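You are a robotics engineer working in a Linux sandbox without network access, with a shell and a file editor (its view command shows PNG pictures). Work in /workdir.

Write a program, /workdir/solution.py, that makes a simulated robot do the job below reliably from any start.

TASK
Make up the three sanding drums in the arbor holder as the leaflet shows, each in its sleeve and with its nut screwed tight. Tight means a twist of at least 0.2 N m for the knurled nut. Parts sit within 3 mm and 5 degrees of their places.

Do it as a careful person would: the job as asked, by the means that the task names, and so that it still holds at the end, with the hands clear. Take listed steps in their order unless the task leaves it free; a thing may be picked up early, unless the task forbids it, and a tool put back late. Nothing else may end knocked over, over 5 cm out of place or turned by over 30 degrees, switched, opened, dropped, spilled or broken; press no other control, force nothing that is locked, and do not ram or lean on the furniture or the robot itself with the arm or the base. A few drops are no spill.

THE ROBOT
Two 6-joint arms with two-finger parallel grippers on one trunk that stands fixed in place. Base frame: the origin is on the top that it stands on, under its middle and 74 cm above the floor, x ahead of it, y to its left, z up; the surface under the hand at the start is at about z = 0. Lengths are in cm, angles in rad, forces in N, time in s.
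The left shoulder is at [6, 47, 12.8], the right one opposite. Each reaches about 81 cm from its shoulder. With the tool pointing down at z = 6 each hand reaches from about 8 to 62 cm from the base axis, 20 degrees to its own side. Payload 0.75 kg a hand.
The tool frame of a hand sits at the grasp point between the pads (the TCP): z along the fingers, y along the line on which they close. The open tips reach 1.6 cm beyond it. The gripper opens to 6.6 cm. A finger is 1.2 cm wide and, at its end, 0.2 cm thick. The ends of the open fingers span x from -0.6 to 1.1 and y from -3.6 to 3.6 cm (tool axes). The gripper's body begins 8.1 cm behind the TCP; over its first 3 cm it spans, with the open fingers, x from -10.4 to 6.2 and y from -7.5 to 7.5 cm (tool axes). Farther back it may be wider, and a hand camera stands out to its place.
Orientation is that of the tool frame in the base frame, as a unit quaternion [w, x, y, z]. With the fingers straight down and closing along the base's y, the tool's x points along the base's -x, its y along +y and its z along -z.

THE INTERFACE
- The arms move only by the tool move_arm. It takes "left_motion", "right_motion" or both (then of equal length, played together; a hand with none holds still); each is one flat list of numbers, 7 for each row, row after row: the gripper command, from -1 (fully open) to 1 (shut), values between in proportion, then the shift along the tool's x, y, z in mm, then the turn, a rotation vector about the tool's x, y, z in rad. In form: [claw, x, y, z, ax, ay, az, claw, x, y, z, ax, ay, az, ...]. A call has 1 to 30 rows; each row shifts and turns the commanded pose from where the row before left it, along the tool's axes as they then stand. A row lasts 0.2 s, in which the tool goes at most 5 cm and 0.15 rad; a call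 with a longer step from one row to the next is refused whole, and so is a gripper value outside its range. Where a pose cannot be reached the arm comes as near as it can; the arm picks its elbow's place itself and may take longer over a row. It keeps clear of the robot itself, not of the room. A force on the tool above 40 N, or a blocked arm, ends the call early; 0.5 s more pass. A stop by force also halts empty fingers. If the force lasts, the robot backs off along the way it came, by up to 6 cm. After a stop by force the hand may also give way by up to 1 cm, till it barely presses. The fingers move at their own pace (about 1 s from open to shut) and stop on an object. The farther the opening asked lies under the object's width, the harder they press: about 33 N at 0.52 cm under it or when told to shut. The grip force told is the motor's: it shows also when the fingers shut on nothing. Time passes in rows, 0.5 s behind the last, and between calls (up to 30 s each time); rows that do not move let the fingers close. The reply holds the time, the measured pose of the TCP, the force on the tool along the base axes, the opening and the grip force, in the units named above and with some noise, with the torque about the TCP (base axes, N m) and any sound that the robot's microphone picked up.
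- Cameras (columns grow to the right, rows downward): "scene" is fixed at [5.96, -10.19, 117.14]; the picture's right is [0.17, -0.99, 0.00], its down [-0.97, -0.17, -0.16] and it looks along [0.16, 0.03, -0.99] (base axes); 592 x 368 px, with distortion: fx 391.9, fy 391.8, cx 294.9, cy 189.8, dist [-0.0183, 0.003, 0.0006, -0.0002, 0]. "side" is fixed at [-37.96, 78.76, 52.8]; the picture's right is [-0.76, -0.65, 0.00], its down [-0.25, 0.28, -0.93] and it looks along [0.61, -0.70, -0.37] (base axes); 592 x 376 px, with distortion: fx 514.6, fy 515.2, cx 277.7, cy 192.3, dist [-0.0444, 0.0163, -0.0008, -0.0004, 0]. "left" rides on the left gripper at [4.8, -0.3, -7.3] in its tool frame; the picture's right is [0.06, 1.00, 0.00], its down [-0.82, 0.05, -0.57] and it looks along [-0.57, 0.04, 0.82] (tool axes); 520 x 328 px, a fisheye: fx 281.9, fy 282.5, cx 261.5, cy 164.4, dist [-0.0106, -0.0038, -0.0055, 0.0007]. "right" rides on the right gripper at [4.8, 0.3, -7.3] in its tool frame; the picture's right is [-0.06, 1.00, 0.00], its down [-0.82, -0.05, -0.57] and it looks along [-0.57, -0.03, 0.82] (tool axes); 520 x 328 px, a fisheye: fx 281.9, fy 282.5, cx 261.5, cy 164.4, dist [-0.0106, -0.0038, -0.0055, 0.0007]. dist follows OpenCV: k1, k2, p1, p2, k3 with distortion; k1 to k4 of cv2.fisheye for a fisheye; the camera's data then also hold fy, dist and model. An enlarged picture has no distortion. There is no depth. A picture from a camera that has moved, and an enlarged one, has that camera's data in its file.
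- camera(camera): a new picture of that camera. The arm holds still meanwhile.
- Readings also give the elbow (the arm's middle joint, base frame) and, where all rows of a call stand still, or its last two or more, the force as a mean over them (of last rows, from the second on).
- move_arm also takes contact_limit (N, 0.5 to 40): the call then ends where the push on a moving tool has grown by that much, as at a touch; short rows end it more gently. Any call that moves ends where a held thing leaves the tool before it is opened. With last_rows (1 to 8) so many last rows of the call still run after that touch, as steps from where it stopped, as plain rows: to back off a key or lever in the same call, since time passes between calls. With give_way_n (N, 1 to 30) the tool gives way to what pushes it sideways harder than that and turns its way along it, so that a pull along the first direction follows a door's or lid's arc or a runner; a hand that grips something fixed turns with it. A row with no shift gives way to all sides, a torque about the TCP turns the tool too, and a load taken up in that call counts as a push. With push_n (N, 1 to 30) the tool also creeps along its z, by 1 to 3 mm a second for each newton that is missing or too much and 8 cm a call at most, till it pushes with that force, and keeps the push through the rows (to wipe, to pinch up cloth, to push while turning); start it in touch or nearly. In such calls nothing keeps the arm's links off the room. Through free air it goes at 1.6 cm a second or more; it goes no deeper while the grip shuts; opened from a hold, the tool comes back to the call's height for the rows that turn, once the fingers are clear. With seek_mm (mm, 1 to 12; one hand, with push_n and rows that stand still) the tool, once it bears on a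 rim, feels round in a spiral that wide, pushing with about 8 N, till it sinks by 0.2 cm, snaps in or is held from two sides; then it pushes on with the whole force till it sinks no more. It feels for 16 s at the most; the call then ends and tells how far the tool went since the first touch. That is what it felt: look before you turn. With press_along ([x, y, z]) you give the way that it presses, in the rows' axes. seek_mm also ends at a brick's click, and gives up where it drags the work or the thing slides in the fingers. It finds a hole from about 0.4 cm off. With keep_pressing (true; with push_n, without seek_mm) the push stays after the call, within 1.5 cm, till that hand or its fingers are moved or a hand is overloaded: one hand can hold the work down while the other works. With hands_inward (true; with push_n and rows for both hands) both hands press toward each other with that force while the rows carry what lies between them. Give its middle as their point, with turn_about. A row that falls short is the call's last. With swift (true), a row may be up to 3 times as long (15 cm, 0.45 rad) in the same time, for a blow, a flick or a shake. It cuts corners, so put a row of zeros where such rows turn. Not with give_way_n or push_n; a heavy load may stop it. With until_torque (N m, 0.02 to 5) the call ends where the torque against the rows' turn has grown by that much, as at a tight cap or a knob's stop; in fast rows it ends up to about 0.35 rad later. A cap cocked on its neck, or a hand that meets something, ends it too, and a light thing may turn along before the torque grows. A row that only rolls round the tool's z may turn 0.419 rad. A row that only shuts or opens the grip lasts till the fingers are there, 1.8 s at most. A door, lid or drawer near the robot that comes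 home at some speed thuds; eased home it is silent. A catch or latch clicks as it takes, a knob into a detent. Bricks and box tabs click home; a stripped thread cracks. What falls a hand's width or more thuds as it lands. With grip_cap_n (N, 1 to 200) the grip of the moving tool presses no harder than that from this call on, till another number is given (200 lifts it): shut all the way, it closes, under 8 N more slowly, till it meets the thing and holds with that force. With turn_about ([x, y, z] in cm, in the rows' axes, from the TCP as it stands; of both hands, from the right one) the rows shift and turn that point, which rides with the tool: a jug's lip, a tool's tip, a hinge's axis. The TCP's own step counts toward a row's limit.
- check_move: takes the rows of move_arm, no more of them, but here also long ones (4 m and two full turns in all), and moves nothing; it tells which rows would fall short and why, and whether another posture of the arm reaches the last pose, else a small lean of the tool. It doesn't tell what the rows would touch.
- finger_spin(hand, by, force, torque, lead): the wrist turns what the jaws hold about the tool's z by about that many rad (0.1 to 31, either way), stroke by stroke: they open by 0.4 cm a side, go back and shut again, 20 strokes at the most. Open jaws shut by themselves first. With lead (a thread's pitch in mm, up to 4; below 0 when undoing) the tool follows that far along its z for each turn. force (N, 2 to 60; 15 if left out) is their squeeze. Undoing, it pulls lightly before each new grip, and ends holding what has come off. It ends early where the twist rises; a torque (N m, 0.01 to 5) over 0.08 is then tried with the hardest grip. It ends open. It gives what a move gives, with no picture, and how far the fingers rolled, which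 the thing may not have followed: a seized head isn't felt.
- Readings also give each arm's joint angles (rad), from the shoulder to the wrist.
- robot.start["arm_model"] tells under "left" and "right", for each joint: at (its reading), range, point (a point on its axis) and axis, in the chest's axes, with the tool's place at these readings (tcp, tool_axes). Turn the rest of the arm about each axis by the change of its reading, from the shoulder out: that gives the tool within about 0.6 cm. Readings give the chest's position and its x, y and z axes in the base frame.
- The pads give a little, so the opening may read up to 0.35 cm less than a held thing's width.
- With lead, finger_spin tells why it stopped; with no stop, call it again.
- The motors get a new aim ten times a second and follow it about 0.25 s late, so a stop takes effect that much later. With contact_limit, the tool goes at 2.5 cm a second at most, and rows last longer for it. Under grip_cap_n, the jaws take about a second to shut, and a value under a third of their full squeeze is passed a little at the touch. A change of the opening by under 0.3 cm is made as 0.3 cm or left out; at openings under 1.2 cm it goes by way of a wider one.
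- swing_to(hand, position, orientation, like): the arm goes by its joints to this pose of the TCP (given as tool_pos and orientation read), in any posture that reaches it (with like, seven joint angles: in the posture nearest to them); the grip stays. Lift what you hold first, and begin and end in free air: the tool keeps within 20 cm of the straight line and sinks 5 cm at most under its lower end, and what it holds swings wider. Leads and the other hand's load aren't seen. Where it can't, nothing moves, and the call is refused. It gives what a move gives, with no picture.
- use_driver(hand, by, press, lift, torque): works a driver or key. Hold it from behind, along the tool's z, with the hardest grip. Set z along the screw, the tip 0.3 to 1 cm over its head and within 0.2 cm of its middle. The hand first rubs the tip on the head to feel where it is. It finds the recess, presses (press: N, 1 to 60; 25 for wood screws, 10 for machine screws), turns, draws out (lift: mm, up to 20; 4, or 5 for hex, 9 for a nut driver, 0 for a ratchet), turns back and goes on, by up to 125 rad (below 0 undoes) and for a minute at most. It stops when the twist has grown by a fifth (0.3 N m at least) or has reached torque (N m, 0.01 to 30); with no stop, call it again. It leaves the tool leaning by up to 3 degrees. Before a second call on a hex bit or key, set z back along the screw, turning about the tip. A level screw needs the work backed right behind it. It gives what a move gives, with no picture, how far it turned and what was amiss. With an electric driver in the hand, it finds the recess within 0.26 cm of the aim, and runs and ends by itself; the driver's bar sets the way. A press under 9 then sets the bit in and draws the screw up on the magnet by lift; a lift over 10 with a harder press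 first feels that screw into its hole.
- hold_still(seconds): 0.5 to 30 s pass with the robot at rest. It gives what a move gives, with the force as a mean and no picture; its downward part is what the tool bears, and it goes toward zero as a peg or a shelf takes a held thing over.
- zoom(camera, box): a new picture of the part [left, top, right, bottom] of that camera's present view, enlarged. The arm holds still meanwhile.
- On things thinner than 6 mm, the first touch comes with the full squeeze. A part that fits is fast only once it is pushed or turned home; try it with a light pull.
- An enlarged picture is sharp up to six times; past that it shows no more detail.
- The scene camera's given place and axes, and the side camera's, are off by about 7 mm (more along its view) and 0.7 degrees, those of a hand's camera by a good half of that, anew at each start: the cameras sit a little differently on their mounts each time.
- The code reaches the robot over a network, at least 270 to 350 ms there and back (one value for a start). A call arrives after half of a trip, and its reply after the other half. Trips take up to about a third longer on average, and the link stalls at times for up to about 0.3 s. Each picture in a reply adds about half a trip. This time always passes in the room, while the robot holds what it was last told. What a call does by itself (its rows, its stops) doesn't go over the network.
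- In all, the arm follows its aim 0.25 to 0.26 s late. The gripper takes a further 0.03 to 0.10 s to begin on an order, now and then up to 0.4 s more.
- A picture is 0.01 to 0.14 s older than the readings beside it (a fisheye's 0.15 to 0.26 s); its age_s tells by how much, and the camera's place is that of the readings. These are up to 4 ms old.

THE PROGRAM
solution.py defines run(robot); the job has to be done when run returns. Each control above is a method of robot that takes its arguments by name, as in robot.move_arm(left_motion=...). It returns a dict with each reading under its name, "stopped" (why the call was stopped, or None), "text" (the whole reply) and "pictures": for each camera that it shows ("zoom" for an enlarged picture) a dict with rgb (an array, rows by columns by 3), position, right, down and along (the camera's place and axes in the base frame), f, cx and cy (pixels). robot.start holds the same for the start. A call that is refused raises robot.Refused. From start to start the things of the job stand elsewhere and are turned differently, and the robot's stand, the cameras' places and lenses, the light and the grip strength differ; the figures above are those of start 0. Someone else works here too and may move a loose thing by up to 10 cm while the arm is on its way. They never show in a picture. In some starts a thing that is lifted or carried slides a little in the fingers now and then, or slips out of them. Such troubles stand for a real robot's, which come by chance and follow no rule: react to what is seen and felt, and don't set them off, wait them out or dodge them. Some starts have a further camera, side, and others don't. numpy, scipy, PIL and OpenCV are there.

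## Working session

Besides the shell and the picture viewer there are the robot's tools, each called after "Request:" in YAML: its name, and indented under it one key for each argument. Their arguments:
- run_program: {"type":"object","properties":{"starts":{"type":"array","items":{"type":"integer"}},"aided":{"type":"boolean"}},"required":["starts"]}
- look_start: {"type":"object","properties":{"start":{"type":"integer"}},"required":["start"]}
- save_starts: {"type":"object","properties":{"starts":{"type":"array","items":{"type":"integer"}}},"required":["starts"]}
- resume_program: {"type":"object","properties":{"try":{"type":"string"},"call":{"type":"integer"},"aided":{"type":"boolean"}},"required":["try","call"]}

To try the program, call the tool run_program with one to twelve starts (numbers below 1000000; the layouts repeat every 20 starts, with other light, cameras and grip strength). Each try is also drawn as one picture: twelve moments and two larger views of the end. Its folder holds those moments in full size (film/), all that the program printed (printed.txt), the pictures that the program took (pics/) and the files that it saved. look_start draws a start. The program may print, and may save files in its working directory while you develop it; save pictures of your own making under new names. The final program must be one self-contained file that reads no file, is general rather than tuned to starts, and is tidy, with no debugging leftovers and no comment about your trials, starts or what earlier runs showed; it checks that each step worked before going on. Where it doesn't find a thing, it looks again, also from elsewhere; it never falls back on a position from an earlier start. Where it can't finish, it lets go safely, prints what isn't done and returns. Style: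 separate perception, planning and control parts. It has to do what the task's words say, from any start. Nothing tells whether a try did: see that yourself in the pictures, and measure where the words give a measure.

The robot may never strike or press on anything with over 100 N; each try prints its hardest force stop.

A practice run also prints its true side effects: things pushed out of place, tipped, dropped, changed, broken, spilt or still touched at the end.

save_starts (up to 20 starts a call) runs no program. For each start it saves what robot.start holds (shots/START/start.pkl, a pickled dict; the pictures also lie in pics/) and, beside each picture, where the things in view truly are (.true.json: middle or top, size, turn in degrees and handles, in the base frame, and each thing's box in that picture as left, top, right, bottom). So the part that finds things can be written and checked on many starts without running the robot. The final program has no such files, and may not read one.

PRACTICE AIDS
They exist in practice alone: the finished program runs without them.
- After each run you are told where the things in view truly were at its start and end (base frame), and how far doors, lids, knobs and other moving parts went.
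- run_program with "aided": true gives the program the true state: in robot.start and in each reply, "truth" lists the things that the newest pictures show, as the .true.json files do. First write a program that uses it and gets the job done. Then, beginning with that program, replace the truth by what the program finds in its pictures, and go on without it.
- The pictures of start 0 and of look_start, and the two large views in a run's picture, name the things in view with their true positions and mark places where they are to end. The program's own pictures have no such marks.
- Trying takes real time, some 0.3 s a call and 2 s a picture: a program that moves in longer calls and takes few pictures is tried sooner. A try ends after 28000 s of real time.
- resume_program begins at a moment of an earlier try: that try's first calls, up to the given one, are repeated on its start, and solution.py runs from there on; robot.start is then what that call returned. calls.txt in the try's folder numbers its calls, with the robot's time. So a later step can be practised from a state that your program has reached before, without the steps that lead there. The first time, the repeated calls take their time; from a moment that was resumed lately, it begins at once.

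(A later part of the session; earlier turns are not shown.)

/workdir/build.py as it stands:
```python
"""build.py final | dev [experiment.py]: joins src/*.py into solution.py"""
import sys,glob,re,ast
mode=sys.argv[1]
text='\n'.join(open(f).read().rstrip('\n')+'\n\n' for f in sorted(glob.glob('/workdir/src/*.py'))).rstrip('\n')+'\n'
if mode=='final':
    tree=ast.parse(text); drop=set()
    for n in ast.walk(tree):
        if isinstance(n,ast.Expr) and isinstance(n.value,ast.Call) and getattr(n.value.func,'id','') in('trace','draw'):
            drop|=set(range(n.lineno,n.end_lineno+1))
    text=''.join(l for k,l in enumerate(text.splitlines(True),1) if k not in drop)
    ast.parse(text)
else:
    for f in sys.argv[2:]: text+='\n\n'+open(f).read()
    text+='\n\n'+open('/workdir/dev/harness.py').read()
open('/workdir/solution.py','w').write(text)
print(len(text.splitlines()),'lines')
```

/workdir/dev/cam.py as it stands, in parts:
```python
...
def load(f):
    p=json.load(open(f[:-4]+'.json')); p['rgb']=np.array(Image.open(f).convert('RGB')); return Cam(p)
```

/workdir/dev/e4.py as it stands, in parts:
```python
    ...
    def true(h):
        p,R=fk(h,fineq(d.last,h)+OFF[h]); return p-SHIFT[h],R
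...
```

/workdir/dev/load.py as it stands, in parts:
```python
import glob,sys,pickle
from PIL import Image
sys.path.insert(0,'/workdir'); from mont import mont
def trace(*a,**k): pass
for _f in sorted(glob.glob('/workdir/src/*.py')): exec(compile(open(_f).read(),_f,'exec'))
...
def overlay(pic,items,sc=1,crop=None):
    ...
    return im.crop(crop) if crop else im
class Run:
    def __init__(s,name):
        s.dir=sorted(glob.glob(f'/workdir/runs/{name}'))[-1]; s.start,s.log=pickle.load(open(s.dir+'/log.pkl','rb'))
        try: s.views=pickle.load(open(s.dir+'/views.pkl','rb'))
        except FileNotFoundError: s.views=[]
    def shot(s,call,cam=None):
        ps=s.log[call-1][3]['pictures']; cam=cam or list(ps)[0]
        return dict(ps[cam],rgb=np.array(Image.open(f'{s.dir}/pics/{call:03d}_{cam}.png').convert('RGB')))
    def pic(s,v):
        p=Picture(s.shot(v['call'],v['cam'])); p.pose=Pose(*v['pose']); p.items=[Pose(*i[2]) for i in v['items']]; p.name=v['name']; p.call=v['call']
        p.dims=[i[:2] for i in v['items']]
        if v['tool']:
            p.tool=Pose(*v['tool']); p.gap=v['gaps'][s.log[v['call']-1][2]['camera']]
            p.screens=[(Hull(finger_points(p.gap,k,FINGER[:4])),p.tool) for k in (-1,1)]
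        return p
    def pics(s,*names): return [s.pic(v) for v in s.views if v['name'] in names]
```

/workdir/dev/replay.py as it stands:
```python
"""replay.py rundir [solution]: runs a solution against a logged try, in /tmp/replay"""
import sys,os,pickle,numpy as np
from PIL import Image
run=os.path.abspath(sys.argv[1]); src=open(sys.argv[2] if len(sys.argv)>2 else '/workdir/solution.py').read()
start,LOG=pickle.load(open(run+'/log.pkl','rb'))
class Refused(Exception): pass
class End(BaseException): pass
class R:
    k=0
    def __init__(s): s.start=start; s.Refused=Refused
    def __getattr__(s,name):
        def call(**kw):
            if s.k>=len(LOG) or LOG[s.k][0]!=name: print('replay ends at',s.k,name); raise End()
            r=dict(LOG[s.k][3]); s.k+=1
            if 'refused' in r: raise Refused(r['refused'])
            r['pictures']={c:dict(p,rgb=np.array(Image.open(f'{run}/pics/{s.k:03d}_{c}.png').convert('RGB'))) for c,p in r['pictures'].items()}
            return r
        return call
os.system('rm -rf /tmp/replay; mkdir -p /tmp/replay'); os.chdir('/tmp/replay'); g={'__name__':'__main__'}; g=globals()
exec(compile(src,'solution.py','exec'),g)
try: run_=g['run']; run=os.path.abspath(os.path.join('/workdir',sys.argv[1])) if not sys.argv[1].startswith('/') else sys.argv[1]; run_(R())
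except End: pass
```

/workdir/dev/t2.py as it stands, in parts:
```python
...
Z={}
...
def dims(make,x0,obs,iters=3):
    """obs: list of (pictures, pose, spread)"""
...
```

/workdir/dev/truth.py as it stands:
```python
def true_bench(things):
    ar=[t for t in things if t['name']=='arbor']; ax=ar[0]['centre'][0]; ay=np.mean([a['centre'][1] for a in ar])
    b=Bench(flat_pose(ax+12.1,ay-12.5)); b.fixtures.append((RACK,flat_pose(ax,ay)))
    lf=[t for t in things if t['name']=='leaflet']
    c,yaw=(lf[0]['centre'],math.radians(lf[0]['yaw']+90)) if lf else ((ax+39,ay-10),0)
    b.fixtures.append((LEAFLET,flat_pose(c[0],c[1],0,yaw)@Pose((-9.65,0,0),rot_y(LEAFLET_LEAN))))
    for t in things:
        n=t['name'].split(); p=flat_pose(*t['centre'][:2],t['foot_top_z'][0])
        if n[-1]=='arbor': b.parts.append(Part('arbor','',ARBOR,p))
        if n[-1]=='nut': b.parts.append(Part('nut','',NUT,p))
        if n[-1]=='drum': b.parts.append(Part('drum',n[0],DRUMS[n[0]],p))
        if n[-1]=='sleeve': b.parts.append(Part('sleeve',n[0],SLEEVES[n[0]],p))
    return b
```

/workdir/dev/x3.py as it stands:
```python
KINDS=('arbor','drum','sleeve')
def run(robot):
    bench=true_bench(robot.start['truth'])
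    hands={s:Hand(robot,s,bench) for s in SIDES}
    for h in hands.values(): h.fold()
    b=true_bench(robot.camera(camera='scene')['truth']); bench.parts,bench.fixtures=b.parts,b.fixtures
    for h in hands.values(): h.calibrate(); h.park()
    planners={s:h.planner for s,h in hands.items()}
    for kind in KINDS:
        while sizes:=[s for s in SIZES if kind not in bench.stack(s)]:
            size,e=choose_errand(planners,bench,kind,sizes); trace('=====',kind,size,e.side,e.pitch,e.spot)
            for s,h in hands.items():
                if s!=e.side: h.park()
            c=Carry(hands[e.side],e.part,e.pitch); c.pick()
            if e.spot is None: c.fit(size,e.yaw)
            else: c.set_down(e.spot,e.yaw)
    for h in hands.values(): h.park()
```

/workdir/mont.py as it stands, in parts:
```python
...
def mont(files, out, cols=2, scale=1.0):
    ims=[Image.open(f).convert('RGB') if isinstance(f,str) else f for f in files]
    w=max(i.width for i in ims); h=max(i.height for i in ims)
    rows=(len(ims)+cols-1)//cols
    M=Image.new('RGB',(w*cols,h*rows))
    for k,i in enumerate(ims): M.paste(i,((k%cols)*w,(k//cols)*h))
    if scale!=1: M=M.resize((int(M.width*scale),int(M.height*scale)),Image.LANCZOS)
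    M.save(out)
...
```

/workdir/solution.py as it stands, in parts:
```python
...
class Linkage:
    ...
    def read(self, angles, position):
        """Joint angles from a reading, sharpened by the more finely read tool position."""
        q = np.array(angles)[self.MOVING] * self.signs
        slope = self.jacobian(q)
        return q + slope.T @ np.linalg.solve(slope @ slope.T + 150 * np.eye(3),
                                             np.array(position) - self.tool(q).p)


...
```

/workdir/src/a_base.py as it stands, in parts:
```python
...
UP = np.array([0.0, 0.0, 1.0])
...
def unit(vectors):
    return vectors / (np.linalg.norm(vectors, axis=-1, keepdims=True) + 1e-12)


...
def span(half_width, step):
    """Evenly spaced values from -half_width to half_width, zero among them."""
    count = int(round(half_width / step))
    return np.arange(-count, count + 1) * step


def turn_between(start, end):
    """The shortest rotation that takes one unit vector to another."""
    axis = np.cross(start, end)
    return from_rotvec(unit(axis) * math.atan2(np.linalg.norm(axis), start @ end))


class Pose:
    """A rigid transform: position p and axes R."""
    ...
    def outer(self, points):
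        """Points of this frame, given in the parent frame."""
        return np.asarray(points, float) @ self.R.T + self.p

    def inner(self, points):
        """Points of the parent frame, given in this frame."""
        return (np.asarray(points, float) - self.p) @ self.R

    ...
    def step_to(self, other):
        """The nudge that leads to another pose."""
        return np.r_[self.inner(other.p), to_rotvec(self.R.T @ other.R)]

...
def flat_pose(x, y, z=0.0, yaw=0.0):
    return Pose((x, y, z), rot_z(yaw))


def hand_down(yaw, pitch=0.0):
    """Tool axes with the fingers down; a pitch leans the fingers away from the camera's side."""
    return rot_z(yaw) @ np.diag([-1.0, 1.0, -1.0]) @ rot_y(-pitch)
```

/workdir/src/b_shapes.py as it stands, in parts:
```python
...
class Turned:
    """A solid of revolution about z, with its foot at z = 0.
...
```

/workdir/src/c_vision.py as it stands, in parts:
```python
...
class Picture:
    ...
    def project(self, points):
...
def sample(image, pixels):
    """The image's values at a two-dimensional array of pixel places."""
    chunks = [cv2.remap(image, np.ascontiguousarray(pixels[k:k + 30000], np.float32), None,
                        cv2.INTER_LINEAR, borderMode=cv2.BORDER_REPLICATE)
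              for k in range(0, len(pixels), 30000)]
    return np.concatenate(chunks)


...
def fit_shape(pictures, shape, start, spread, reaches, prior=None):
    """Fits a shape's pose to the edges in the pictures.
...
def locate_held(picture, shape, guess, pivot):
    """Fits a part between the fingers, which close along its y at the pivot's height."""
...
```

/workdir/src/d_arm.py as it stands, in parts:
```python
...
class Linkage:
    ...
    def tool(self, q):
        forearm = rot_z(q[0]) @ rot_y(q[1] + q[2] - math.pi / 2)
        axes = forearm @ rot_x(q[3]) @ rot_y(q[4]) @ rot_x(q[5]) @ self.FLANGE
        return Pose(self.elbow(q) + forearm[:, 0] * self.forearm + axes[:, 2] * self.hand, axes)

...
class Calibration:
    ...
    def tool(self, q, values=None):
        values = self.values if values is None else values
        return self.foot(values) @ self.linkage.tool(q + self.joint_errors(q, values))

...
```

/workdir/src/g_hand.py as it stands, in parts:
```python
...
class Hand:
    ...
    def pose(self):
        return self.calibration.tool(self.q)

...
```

```bash
cd /workdir && ls runs runs/011_start1 && ls runs/011_start1/pics | head -80 && head -70 runs/011_start1/calls.txt | cut -c1-150
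```

```text
runs:
002_start0
003_start0
004_start0
004_start5
004_start9
005_start0
005_start5
005_start9
006_start0
007_start0
008_start0
009_start0
009_start20
010_start1
010_start4
011_start1

runs/011_start1:
calls.txt
film
film.png
log.pkl
out.txt
pics
printed.txt
solution.py
v007_001_holder.jpg
v009_002_holder.jpg
v011_003_holder.jpg
v013_004_holder.jpg
v015_005_holder.jpg
v017_006_holder.jpg
v019_007_holder.jpg
v021_008_holder.jpg
v023_009_holder.jpg
v025_010_holder.jpg
v029_011_holder.jpg
v031_012_holder.jpg
v033_013_holder.jpg
v035_014_holder.jpg
v037_015_holder.jpg
v039_016_holder.jpg
v041_017_holder.jpg
v043_018_holder.jpg
v045_019_holder.jpg
v047_020_holder.jpg
v052_021_sight.jpg
v055_022_sight.jpg
v061_023_hold.jpg
v063_024_hold.jpg
v064_025_holder.jpg
v080_026_lowered.jpg
v083_027_hold.jpg
v084_028_holder.jpg
v103_029_lowered.jpg
v106_030_hold.jpg
v107_031_holder.jpg
v125_032_lowered.jpg
v128_033_hold.jpg
v129_034_holder.jpg
v147_035_lowered.jpg
views.pkl
000_left.json
000_left.png
000_right.json
000_right.png
000_scene.json
000_scene.png
000_side.json
000_side.png
006_scene.json
006_scene.png
009_left.json
009_left.png
011_left.json
011_left.png
014_left.json
014_left.png
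016_left.json
016_left.png
019_left.json
019_left.png
022_left.json
022_left.png
024_left.json
024_left.png
027_left.json
027_left.png
029_left.json
029_left.png
032_left.json
032_left.png
038_right.json
038_right.png
040_right.json
040_right.png
043_right.json
043_right.png
045_right.json
045_right.png
048_right.json
048_right.png
050_right.json
050_right.png
053_right.json
053_right.png
056_right.json
056_right.png
058_right.json
058_right.png
061_right.json
061_right.png
068_zoom.json
068_zoom.png
071_zoom.json
071_zoom.png
078_zoom.json
078_zoom.png
081_zoom.json
081_zoom.png
082_left.json
082_left.png
100_zoom.json
100_zoom.png
103_zoom.json
103_zoom.png
104_left.json
104_left.png
125_zoom.json
125_zoom.png
129_zoom.json
129_zoom.png
130_left.json
130_left.png
150_zoom.json
150_zoom.png
153_zoom.json
153_zoom.png
154_left.json
154_left.png
174_zoom.json
174_zoom.png
1 3.7 s move_arm
2 4.8 s swing_to
3 10.0 s move_arm
4 11.0 s swing_to
5 11.4 s camera
6 16.4 s move_arm
7 16.8 s camera
8 20.5 s move_arm
9 20.8 s camera
10 26.9 s move_arm
11 27.2 s camera
12 31.1 s move_arm
13 31.5 s camera
14 35.1 s move_arm
15 35.4 s camera
16 40.3 s move_arm
17 40.6 s camera
18 43.9 s move_arm
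19 44.2 s camera
20 49.0 s move_arm
21 49.4 s camera
22 52.9 s move_arm
23 53.2 s camera
24 58.9 s move_arm
25 59.2 s camera
26 65.1 s move_arm
27 66.2 s swing_to
28 70.9 s move_arm
29 71.2 s camera
30 74.9 s move_arm
31 75.3 s camera
32 81.5 s move_arm
33 81.9 s camera
34 84.2 s move_arm
35 84.5 s camera
36 87.6 s move_arm
37 87.9 s camera
38 92.6 s move_arm
39 92.9 s camera
40 96.2 s move_arm
41 96.5 s camera
42 100.4 s move_arm
43 100.7 s camera
44 103.2 s move_arm
45 103.6 s camera
46 107.4 s move_arm
47 107.8 s camera
48 113.7 s move_arm
49 114.8 s swing_to
50 121.9 s move_arm
51 123.5 s move_arm
52 123.9 s zoom
53 125.5 s move_arm
54 126.6 s move_arm
55 126.9 s zoom
56 129.7 s move_arm
57 130.8 s move_arm
58 131.8 s move_arm
59 133.6 s move_arm
60 135.8 s move_arm
61 136.1 s zoom
62 139.5 s move_arm
63 139.8 s zoom
64 140.6 s camera
65 142.2 s move_arm
66 143.2 s move_arm
67 144.2 s move_arm
68 145.3 s move_arm
69 146.3 s move_arm
70 147.4 s move_arm
```

View /workdir/start0/pics/000_scene.png

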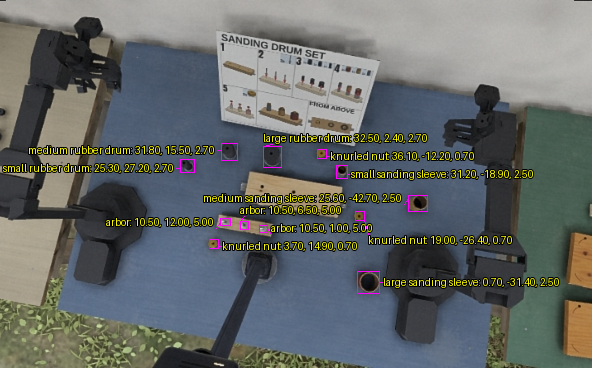

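```bash
cd /workdir && cat dev/t2.py; python3 -c "
import json
d=json.load(open('shots/1/pics/000_scene.true.json')) if False else None
"; ls shots/1 shots/1/pics; cat shots/1/pics/*scene*.true.json | head -c 3500
```

```text
from load import *
res=pickle.load(open('/tmp/t1.pkl','rb'))
start,LOG=pickle.load(open('../runs/008_start0/log.pkl','rb'))
C={}
for h in SIDES:
    C[h]=Calibration(Linkage(start,h),Pose(*res[0,h][:2])); C[h].values=res[0,h][2]
Z={}
for i,(n,tag,kw,r) in enumerate(LOG):
    if n=='zoom' and kw['camera'] in SIDES:
        h=kw['camera']; ps=[Picture(LOG[i-1][3]['pictures'][h]),Picture(r['pictures']['zoom'])]
        for p in ps: q=C[h].joints_of(p); p.pose=C[h].camera(q)
        Z[tag]=(ps,C[h].tool(q))
def dims(make,x0,obs,iters=3):
    """obs: list of (pictures, pose, spread)"""
    x=np.array(x0,float); poses=[o[1] for o in obs]
    for it in range(iters):
        M=[]
        for k,(ps,p0,sp) in enumerate(obs):
            sh=make(x); poses[k]=fit_shape(ps,sh,poses[k],sp,(.3,.15,.08,.04) if it==0 else (.05,.03),prior=p0).pose
            for p in ps:
                eye=poses[k].inner(p.pose.p); full=join([ring_edge(r,z,sh.spacing) for z,r in sh.rings]+sh.straight_edges(eye))
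                o=full[~sh.hides(eye,full.points)]; o=o[p.sees(poses[k].outer(o.points))]
                e,n,f=match_edges(p,poses[k],o,max(2,(.1 if it==0 else .04)*p.scale_at(poses[k].p))); M.append((k,p,o[f],e[f],n[f]))
        sh0=make(x)
        def res_(y):
            sh=make(y[:len(x)]); dr=[(b[0]-a[0],b[1]-a[1]) for a,b in zip(sh0.rings,sh.rings)]+[(0,b[2]-a[2]) for a,b in zip(sh0.walls,sh.walls) for _ in (0,1)]; dr=np.array(dr); out=[]
            for k,p,o,e,n in M:
                P=o.points+dr[o.group,:1]*UP+dr[o.group,1:]*o.outward
                out.append(np.sum((p.project(poses[k].nudged(y[len(x)+6*k:][:6]).outer(P))-e)*n,1))
            for k,(ps,p0,sp) in enumerate(obs): out.append(p0.step_to(poses[k].nudged(y[len(x)+6*k:][:6]))/np.array(sp)*2)
            return np.r_[np.concatenate(out),(y[:len(x)]-x0)*5]
        r=least_squares(res_,np.r_[x,np.zeros(6*len(obs))],loss='cauchy',f_scale=.7,max_nfev=20); x=r.x[:len(x)]
        poses=[p.nudged(r.x[len(x)+6*k:][:6]) for k,p in enumerate(poses)]
    return x,poses
if __name__=='__main__':
    ims=[]; flat=[1,1,.05,.003,.003,.001]
    mk=lambda x: Turned([(0,x[0]+.03),(1.4,x[0]+.03)],x[1],[(1.4,x[0]),(1.4,x[1]),(x[2],x[3])],[],.05)
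    x,P=dims(mk,[1.25,.43,.3,1.28],[(Z['nut'][0][1:]+Z['nut_side'][0][1:],flat_pose(19,-26.4),[1,1,.3,.003,.003,.001])]); print('nut',x.round(3).tolist(),P[0].p)
    ims+=[overlay(Z[k][0][1],[(mk(x),P[0])],crop=(60,80,400,420)) for k in ('nut','nut_side')]
    mk=lambda x: Turned([(0,x[0]),(x[2],x[0])],x[1],[(0,x[0]),(x[2],x[0]),(x[2],x[1])],[(0,x[2],x[0])],.1)
    for k,p,x0 in (('sleeve',(25.6,-42.7),[2.15,1.95,5]),('lsleeve',(.7,-31.4),[2.75,2.55,5])):
        x,P=dims(mk,x0,[(Z[k][0]+Z[k+'_side'][0],flat_pose(*p),[1,1,.3,.01,.01,.001])]); print(k,x.round(3).tolist(),P[0].p,np.degrees(P[0].tilt))
    mk=lambda x: Turned([(0,.5),(2.4,.5),(2.4,x[0]),(2.7,x[0]),(2.7,x[1]),(x[3]-.1,x[1]),(x[3],x[2])],-1,[(2.7,x[0]),(x[3],x[2])],[(2.7,x[3]-.1,x[1])],.05)
    ps=[Z[k][0][1] for k in ('fingers','shut','over_arbor')]
    x,P=dims(mk,[1.1,.4,.3,9.2],[(ps,flat_pose(10.5,12,.4),[1,1,.3,.003,.003,.001])]); print('arbor',x.round(3).tolist(),P[0].p)
    ims.append(overlay(ps[2],[(mk(x),P[0])],crop=(100,120,440,460)))
    for k in ('arbor0','arbor1'):
        ps,T=Z[k]; p0=P[0] if k=='arbor0' else T@G
        f=fit_shape(ps[1:],mk(x),p0,[.5,.5,.5,.05,.05,.001],(.3,.15,.08,.04)); G=T.inverse()@f.pose; print(k,G.p,G.R[:,2],f.support,f.pose.p)
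    ims.append(overlay(ps[1],[(mk(x),f.pose)],crop=(80,170,420,510)))
    ps,T=Z['fingers']; p=ps[1]
    def back(p,T,uv,y):
        d=p.pose.R@np.r_[(np.array(uv)-p.centre)/p.focal,1]; o=T.inner(p.pose.p); d=T.R.T@d; return o+d*(y-o[1])/d[1]
    for uv,y in (((100,197),-3.3),((105,230),-3.3),((55,350),-3.3),((343,209),3.3),((337,240),3.3),((378,360),3.3)): print(back(p,T,np.array(uv)/.9,y))
    print(C['left'].seat().p)
    mont(ims,'/tmp/a.png',4,1.2)
shots/1:
pics
start.pkl

shots/1/pics:
000_left.json
000_left.png
000_left.true.json
000_right.json
000_right.png
000_right.true.json
000_scene.json
000_scene.png
000_scene.true.json
000_side.json
000_side.png
000_side.true.json
{"time_s": 0.0, "things": [{"name": "arbor", "centre": [25.5, 17.0, 5.0], "size": [2.2, 2.2, 9.2], "yaw": -90.0, "tilt": 0, "foot_top_z": [0.4, 9.6], "box": [321, 222, 331, 230]}, {"name": "small rubber drum", "centre": [54.9, 28.6, 2.7], "size": [3.0, 3.0, 5.3], "yaw": -80.0, "tilt": 0, "foot_top_z": [0.0, 5.3], "box": [254, 326, 267, 342]}, {"name": "small sanding sleeve", "centre": [11.8, -21.3, 2.5], "size": [3.0, 3.0, 5.0], "yaw": 37.0, "tilt": 0, "foot_top_z": [0.0, 5.0], "box": [274, 71, 286, 89]}, {"name": "arbor", "centre": [25.5, 11.5, 5.0], "size": [2.2, 2.2, 9.2], "yaw": -73.0, "tilt": 0, "foot_top_z": [0.4, 9.6], "box": [309, 205, 317, 214]}, {"name": "medium rubber drum", "centre": [40.4, 26.4, 2.7], "size": [4.3, 4.3, 5.3], "yaw": 144.0, "tilt": 0, "foot_top_z": [0.0, 5.3], "box": [293, 282, 310, 302]}, {"name": "medium sanding sleeve", "centre": [51.0, -4.6, 2.5], "size": [4.3, 4.3, 5.0], "yaw": -12.0, "tilt": 0, "foot_top_z": [0.0, 5.0], "box": [185, 210, 207, 226]}, {"name": "arbor", "centre": [25.5, 6.0, 5.0], "size": [2.2, 2.2, 9.2], "yaw": -56.0, "tilt": 0, "foot_top_z": [0.4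, 9.6], "box": [296, 188, 305, 196]}, {"name": "large rubber drum", "centre": [11.5, 10.8, 2.7], "size": [5.5, 5.5, 5.3], "yaw": 90.0, "tilt": 0, "foot_top_z": [0.0, 5.3], "box": [343, 164, 365, 186]}, {"name": "large sanding sleeve", "centre": [24.3, -7.1, 2.5], "size": [5.5, 5.5, 5.0], "yaw": -40.0, "tilt": 0, "foot_top_z": [0.0, 5.0]}, {"name": "knurled nut", "centre": [34.1, 25.0, 0.7], "size": [2.6, 2.6, 1.4], "yaw": 107.0, "tilt": 0, "foot_top_z": [0.0, 1.4], "box": [312, 266, 323, 277]}, {"name": "knurled nut", "centre": [32.0, -18.9, 0.7], "size": [2.6, 2.6, 1.4], "yaw": -166.0, "tilt": 0, "foot_top_z": [0.0, 1.4], "box": [219, 128, 230, 138]}, {"name": "knurled nut", "centre": [25.9, -24.4, 0.7], "size": [2.6, 2.6, 1.4], "yaw": 162.0, "tilt": 0, "foot_top_z": [0.0, 1.4], "box": [226, 99, 237, 109]}, {"name": "leaflet", "centre": [65.9, -0.8, 13.3], "size": [42.0, 19.3, 26.5], "yaw": -91.0, "tilt": 0, "foot_top_z": [0.0, 26.5], "box": [32, 178, 237, 382]}]}
```

```bash
cd /workdir && python3 - <<'E'
import re
s=open('dev/load.py').read()
s=s.replace("""        except FileNotFoundError: s.views=[]
""","""        except FileNotFoundError: s.views=[]
        s.files=picture_files(s.dir,s.log)
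""").replace("""f'{s.dir}/pics/{call:03d}_{cam}.png'""","s.files[call,cam]")
s=s.replace("class Run:","""def picture_files(d,log):
    fs=sorted((f for f in glob.glob(d+'/pics/*.png') if not f.split('/')[-1].startswith('000_')),key=lambda f:int(f.split('/')[-1].split('_')[0]))
    want=[(k+1,c) for k,e in enumerate(log) for c in e[3].get('pictures',{})]
    return dict(zip(want,fs))
class Run:""")
open('dev/load.py','w').write(s)
s=open('dev/replay.py').read()
s=s.replace("class Refused","""import glob
_fs=sorted((f for f in glob.glob(run+'/pics/*.png') if not f.split('/')[-1].startswith('000_')),key=lambda f:int(f.split('/')[-1].split('_')[0]))
FILES=dict(zip([(k+1,c) for k,e in enumerate(LOG) for c in e[3].get('pictures',{})],_fs))
class Refused""",1).replace("f'{run}/pics/{s.k:03d}_{c}.png'","FILES[s.k,c]")
open('dev/replay.py','w').write(s)
E
cp solution.py /tmp/sol_dev.py; python3 build.py dev dev/truth.py dev/x3.py; time python3 dev/replay.py runs/011_start1; cp /tmp/replay/views.pkl runs/011_start1/; tail -5 /tmp/replay/out.txt; cd dev; python3 -c "
from load import *
r=Run('011_start1')
ps=r.pics('sight','hold','lowered'); print([(p.name,p.call,p.size) for p in ps])
mont([Image.fromarray(r.shot(p.call)['rgb']) for p in ps[:6]],'/tmp/a.png',3,1)
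"
```

```text
1434 lines
Traceback (most recent call last):
  File "solution.py", line 1431, in run
  File "solution.py", line 1385, in run
  File "solution.py", line 1345, in fit
Trouble: the arbor does not go in

  File "solution.py", line 1385, in run
  File "solution.py", line 1345, in fit
Trouble: the arbor does not go in

[148 228s] END real 13.214 cpu 13.619
[('sight', 52, array([520, 520])), ('sight', 55, array([520, 520])), ('hold', 61, array([520, 520])), ('hold', 63, array([520, 520])), ('lowered', 80, array([520, 520])), ('hold', 83, array([520, 520])), ('lowered', 103, array([520, 520])), ('hold', 106, array([520, 520])), ('lowered', 125, array([520, 520])), ('hold', 128, array([520, 520])), ('lowered', 147, array([520, 520]))]
real	0m13.872s
user	0m13.441s
sys	0m0.270s
```

View /tmp/a.png

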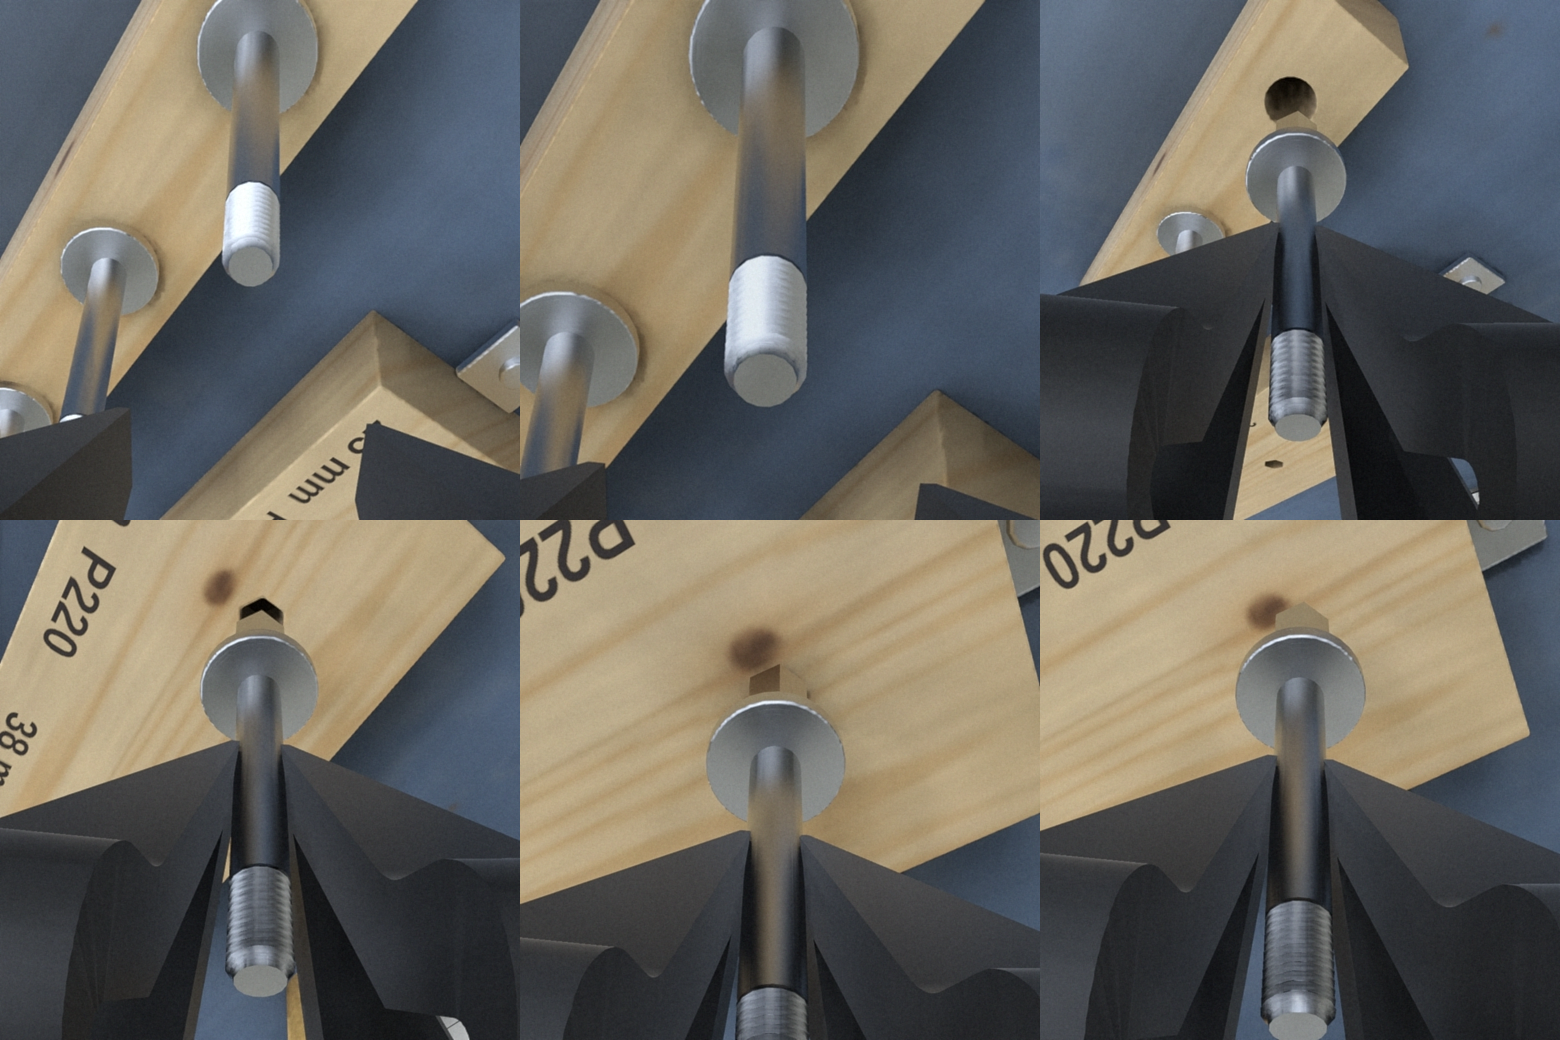

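```bash
cd /workdir/dev; python3 -c "
from t2 import *
print(list(Z))
r=Run('011_start1')
ps=r.pics('sight','hold','lowered')
def crop(im,c,w,sc=4): return Image.fromarray(im).crop((c[0]-w,c[1]-w,c[0]+w,c[1]+w)).resize((2*w*sc,2*w*sc),Image.BICUBIC)
sh=lambda k: r.shot(ps[k].call)['rgb']
ims=[crop(sh(1),(246,345),65),crop(sh(3),(260,430),65),crop(sh(2),(252,130),65),crop(sh(3),(260,115),65),crop(sh(4),(258,170),65),crop(sh(5),(260,110),65)]
mont(ims,'/tmp/a.png',3,1)
ims=[Image.fromarray(np.clip(Z[k][0][1].colours,0,255).astype(np.uint8)) for k in Z if 'tip' in k or 'all' in k]
mont(ims,'/tmp/b.png',2,1.4)
"
```

```text
['fingers', 'shut', 'over_arbor', 'arbor0', 'arbor1', 'tip1', 'all1', 'tip2', 'all2', 'tip3', 'rackhole', 'nut', 'nut_side', 'sleeve', 'sleeve_side', 'lsleeve', 'lsleeve_side']
```

View /tmp/a.png

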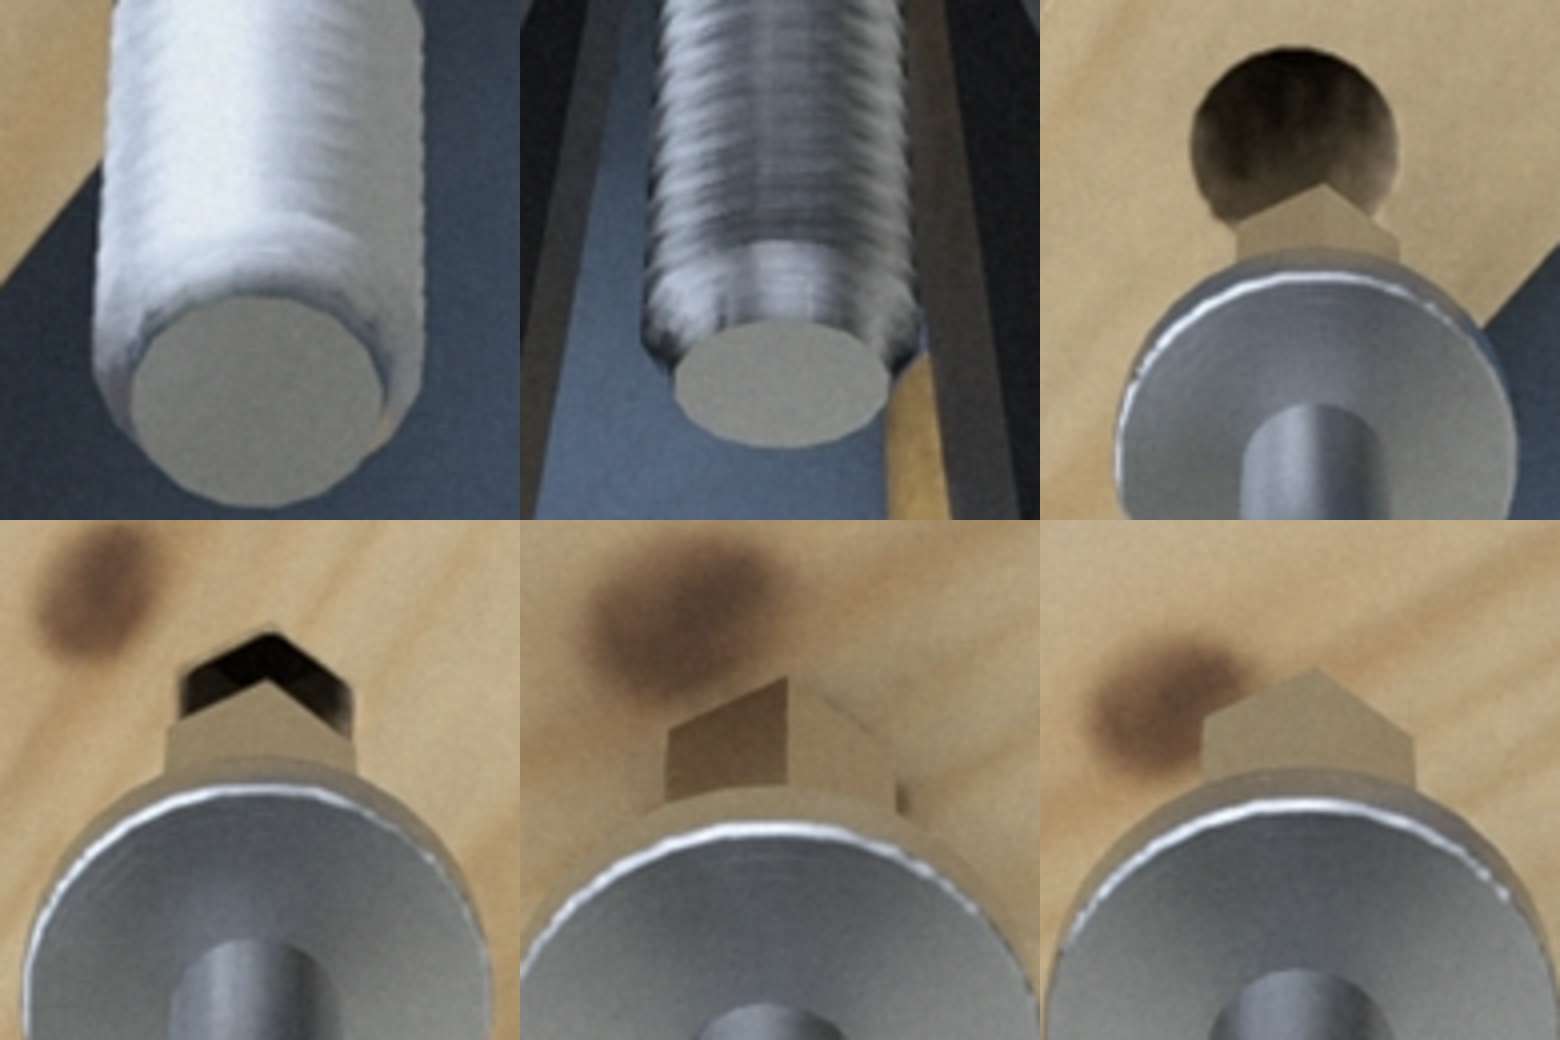

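View /tmp/b.png

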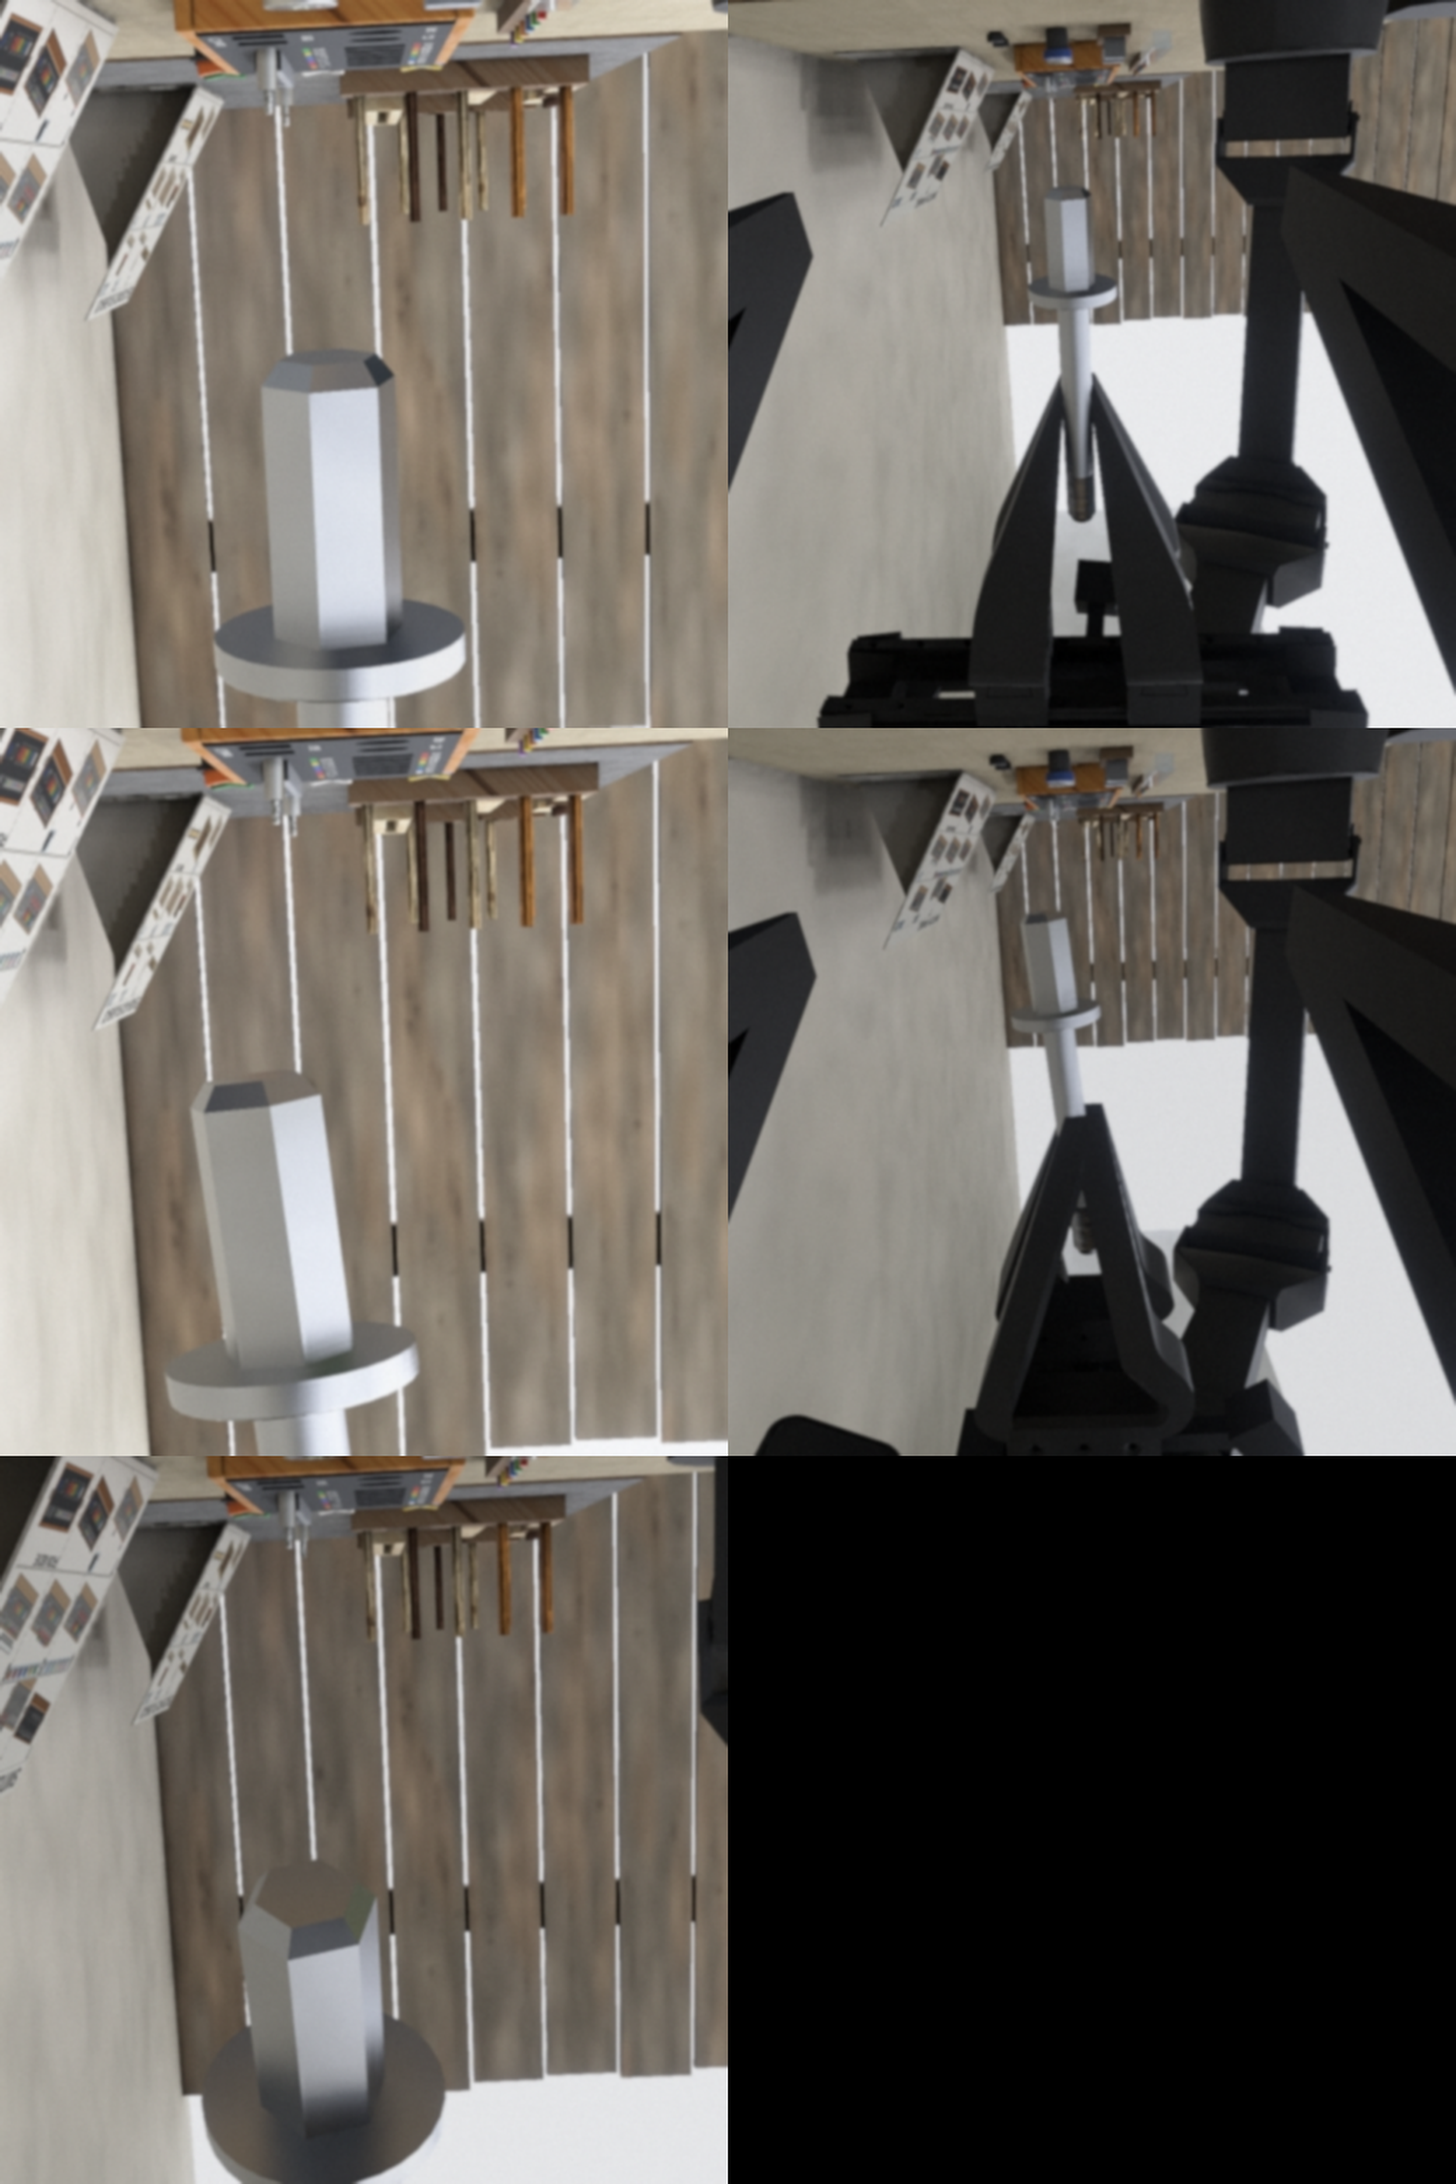

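```bash
cd /workdir/dev; cat > t6.py <<'E'
from t2 import *
r=Run('011_start1'); ps=r.pics('sight','hold','lowered')
def ray(p,uv): return unit(p.pose.R@np.r_[(np.array(uv,float)-p.centre)/p.focal,1])
def ellipse_pts(p,c,a,b,arc=(0,360),reach=4):
    t=np.radians(np.arange(*arc,4)); px=np.c_[c[0]+a*np.cos(t),c[1]+b*np.sin(t)]; n=unit(np.c_[b*np.cos(t),a*np.sin(t)])
    off=span(reach,.25); pr=sample(p.colours,px[:,None]+off[:,None]*n[:,None]); g=np.linalg.norm(pr[:,4:]-pr[:,:-4],axis=-1)
    return px+n*off[2:-2][g.argmax(1)][:,None]
def circle(p,pts,axis,R=None):
    # circle with this normal: returns centre for radius 1 relative to the eye
    F=turn_between(UP,axis); d=np.array([ray(p,u) for u in pts])@F; xy=d[:,:2]/-d[:,2:]
    f=least_squares(lambda y:(np.linalg.norm(xy-y[:2],axis=1)-y[2])*p.focal[0],np.r_[xy.mean(0),.05],loss='cauchy',f_scale=.5)
    return F@np.r_[f.x[:2],-1],f.x[2],np.abs(f.fun).mean()
for k,top,col,th in ((1,(246,380.5,31.5,26.5),(255,47,84,95),(243,290,36,35)),(0,(251,265,21,21),(258,45,60,72),(252,207,26,25))):
    p=ps[k]; print('eye',p.pose.p)
    ct,rt,e=circle(p,ellipse_pts(p,top[:2],*top[2:]),UP); h=p.pose.p[2]-9.6; print('top',p.pose.p+ct*h,rt*h,e)
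    cc,rc,e=circle(p,np.r_[ellipse_pts(p,col[:2],*col[2:],(-20,55),6),ellipse_pts(p,col[:2],*col[2:],(125,200),6)],UP); h2=1.1/rc; print('collar',p.pose.p+cc*h2,e)
    h3=np.linalg.norm(ct[:2])*h/np.linalg.norm(cc[:2]); print(' collar under the top',p.pose.p+cc*h3,rc*h3)
# side view: rectify on the plane through the axis
from PIL import ImageDraw
T=Z['arbor1'][1]
def rect(p,P,z0,z1,w=1.3,sc=150):
    eye=P.inner(p.pose.p); s=unit(np.cross(UP,eye)); zz=np.arange(z1,z0,-1/sc); xx=np.arange(-w,w,1/sc)
    pts=xx[None,:,None]*s+zz[:,None,None]*UP; im=Image.fromarray(np.clip(sample(p.colours,p.project(P.outer(pts))),0,255).astype(np.uint8)); d=ImageDraw.Draw(im)
    for z in np.arange(z0,z1,.1):
        y=(z1-z)*sc; big=abs(z*2-round(z*2))<.01; d.line([0,y,25 if big else 10,y],fill='red')
        if big: d.text((28,y-5),'%.1f'%z,fill='red')
    return im
E
python3 t6.py
```

```text
eye [21.62 22.48 18.46]
top [25.53 17.01  9.6 ] 0.29892530640043186 1.0185132249986149
collar [25.59 16.96  2.92] 0.6433027294238954
 collar under the top [25.55 17.02  3.08] 1.0886330105948454
eye [21.59 22.5  20.01]
top [25.51 17.03  9.6 ] 0.310252281560748 0.9777965403256907
collar [25.63 16.93  2.76] 0.5065724147336199
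 collar under the top [25.54 17.05  3.13] 1.0765526930985307
```

```bash
cd /workdir/dev; cat > t7.py <<'E'
from t2 import *
r=Run('011_start1'); ps=r.pics('sight','hold','lowered')
mk=lambda x: Turned([(0,.4),(.2,.48),(2.4,.48),(2.4,1.1),(2.7,1.1),(2.7,.4),(8.92,.4),(9.04,.31),(9.2,.3)],-1,[(x[0],x[1]),(2.7,.4),(x[2],.4),(9.2,x[3])],[(2.7,8.9,x[4])],.04)
x0=[2.69,1.09,7.5,.3,.4]
x,P=dims(mk,x0,[(ps[:2],flat_pose(25.53,17.02,.4),[1,1,.001,.001,.001,.001])]); print(x.round(3).tolist(),P[0].p)
ims=[overlay(p,[(mk(x),P[0])]) for p in ps[:2]]
for p in ps[:2]:
    f=fit_shape([p],mk(x),P[0],[1,1,1,.1,.1,.001],(.05,.03,.03)); print(P[0].step_to(f.pose)*[10,10,10,57,57,57],f.support)
hands={}
q=ps[2]
import itertools
# expected hold: from the joints at the grasp
cal=None
for p in ps[2:]:
    g=p.tool@Pose((.28,0,.5),hand_down(0,.35).T)@Pose((0,0,-5.9))
    f=locate_held(p,mk(x),g,6.3); print(p.name,p.call,g.step_to(f.pose)*[10,10,10,57,57,57],f.support)
    ims.append(overlay(p,[(mk(x),f.pose)]))
mont(ims[:6],'/tmp/a.png',3,1)
E
python3 t7.py
```

```text
[2.653, 1.094, 7.339, 0.298, 0.399] [25.55 17.01  0.4 ]
[-0.05  0.07  0.02 -0.   -0.   -0.  ] 0.8330058939096268
[ 0.04 -0.07  0.02 -0.04 -0.03  0.  ] 0.8323232323232324
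hold 61 [ 12.21  -0.13   1.46   0.16 -13.95   0.  ] 0.7507692307692307
hold 63 [ 10.63  -0.14   2.24   0.14 -12.1    0.  ] 0.7360248447204969
lowered 80 [ 3.82 -0.23  2.4  -0.28 -1.73  0.  ] 0.8571428571428571
hold 83 [  9.2    0.16   1.7    0.55 -10.77   0.  ] 0.713855421686747
lowered 103 [ 11.42  -0.08  -0.09   0.15 -14.39   0.  ] 0.5988200589970502
hold 106 [  9.43   0.16   0.73   0.58 -11.72   0.  ] 0.7507246376811594
lowered 125 [-1.25 -0.27  2.37 -0.25  4.4   0.  ] 0.9041095890410958
hold 128 [ 2.44 -0.07  2.12  0.12 -2.38  0.  ] 0.8962264150943396
lowered 147 [ 2.29  0.25  0.59  0.56 -3.11 -0.  ] 0.8129496402877698
```

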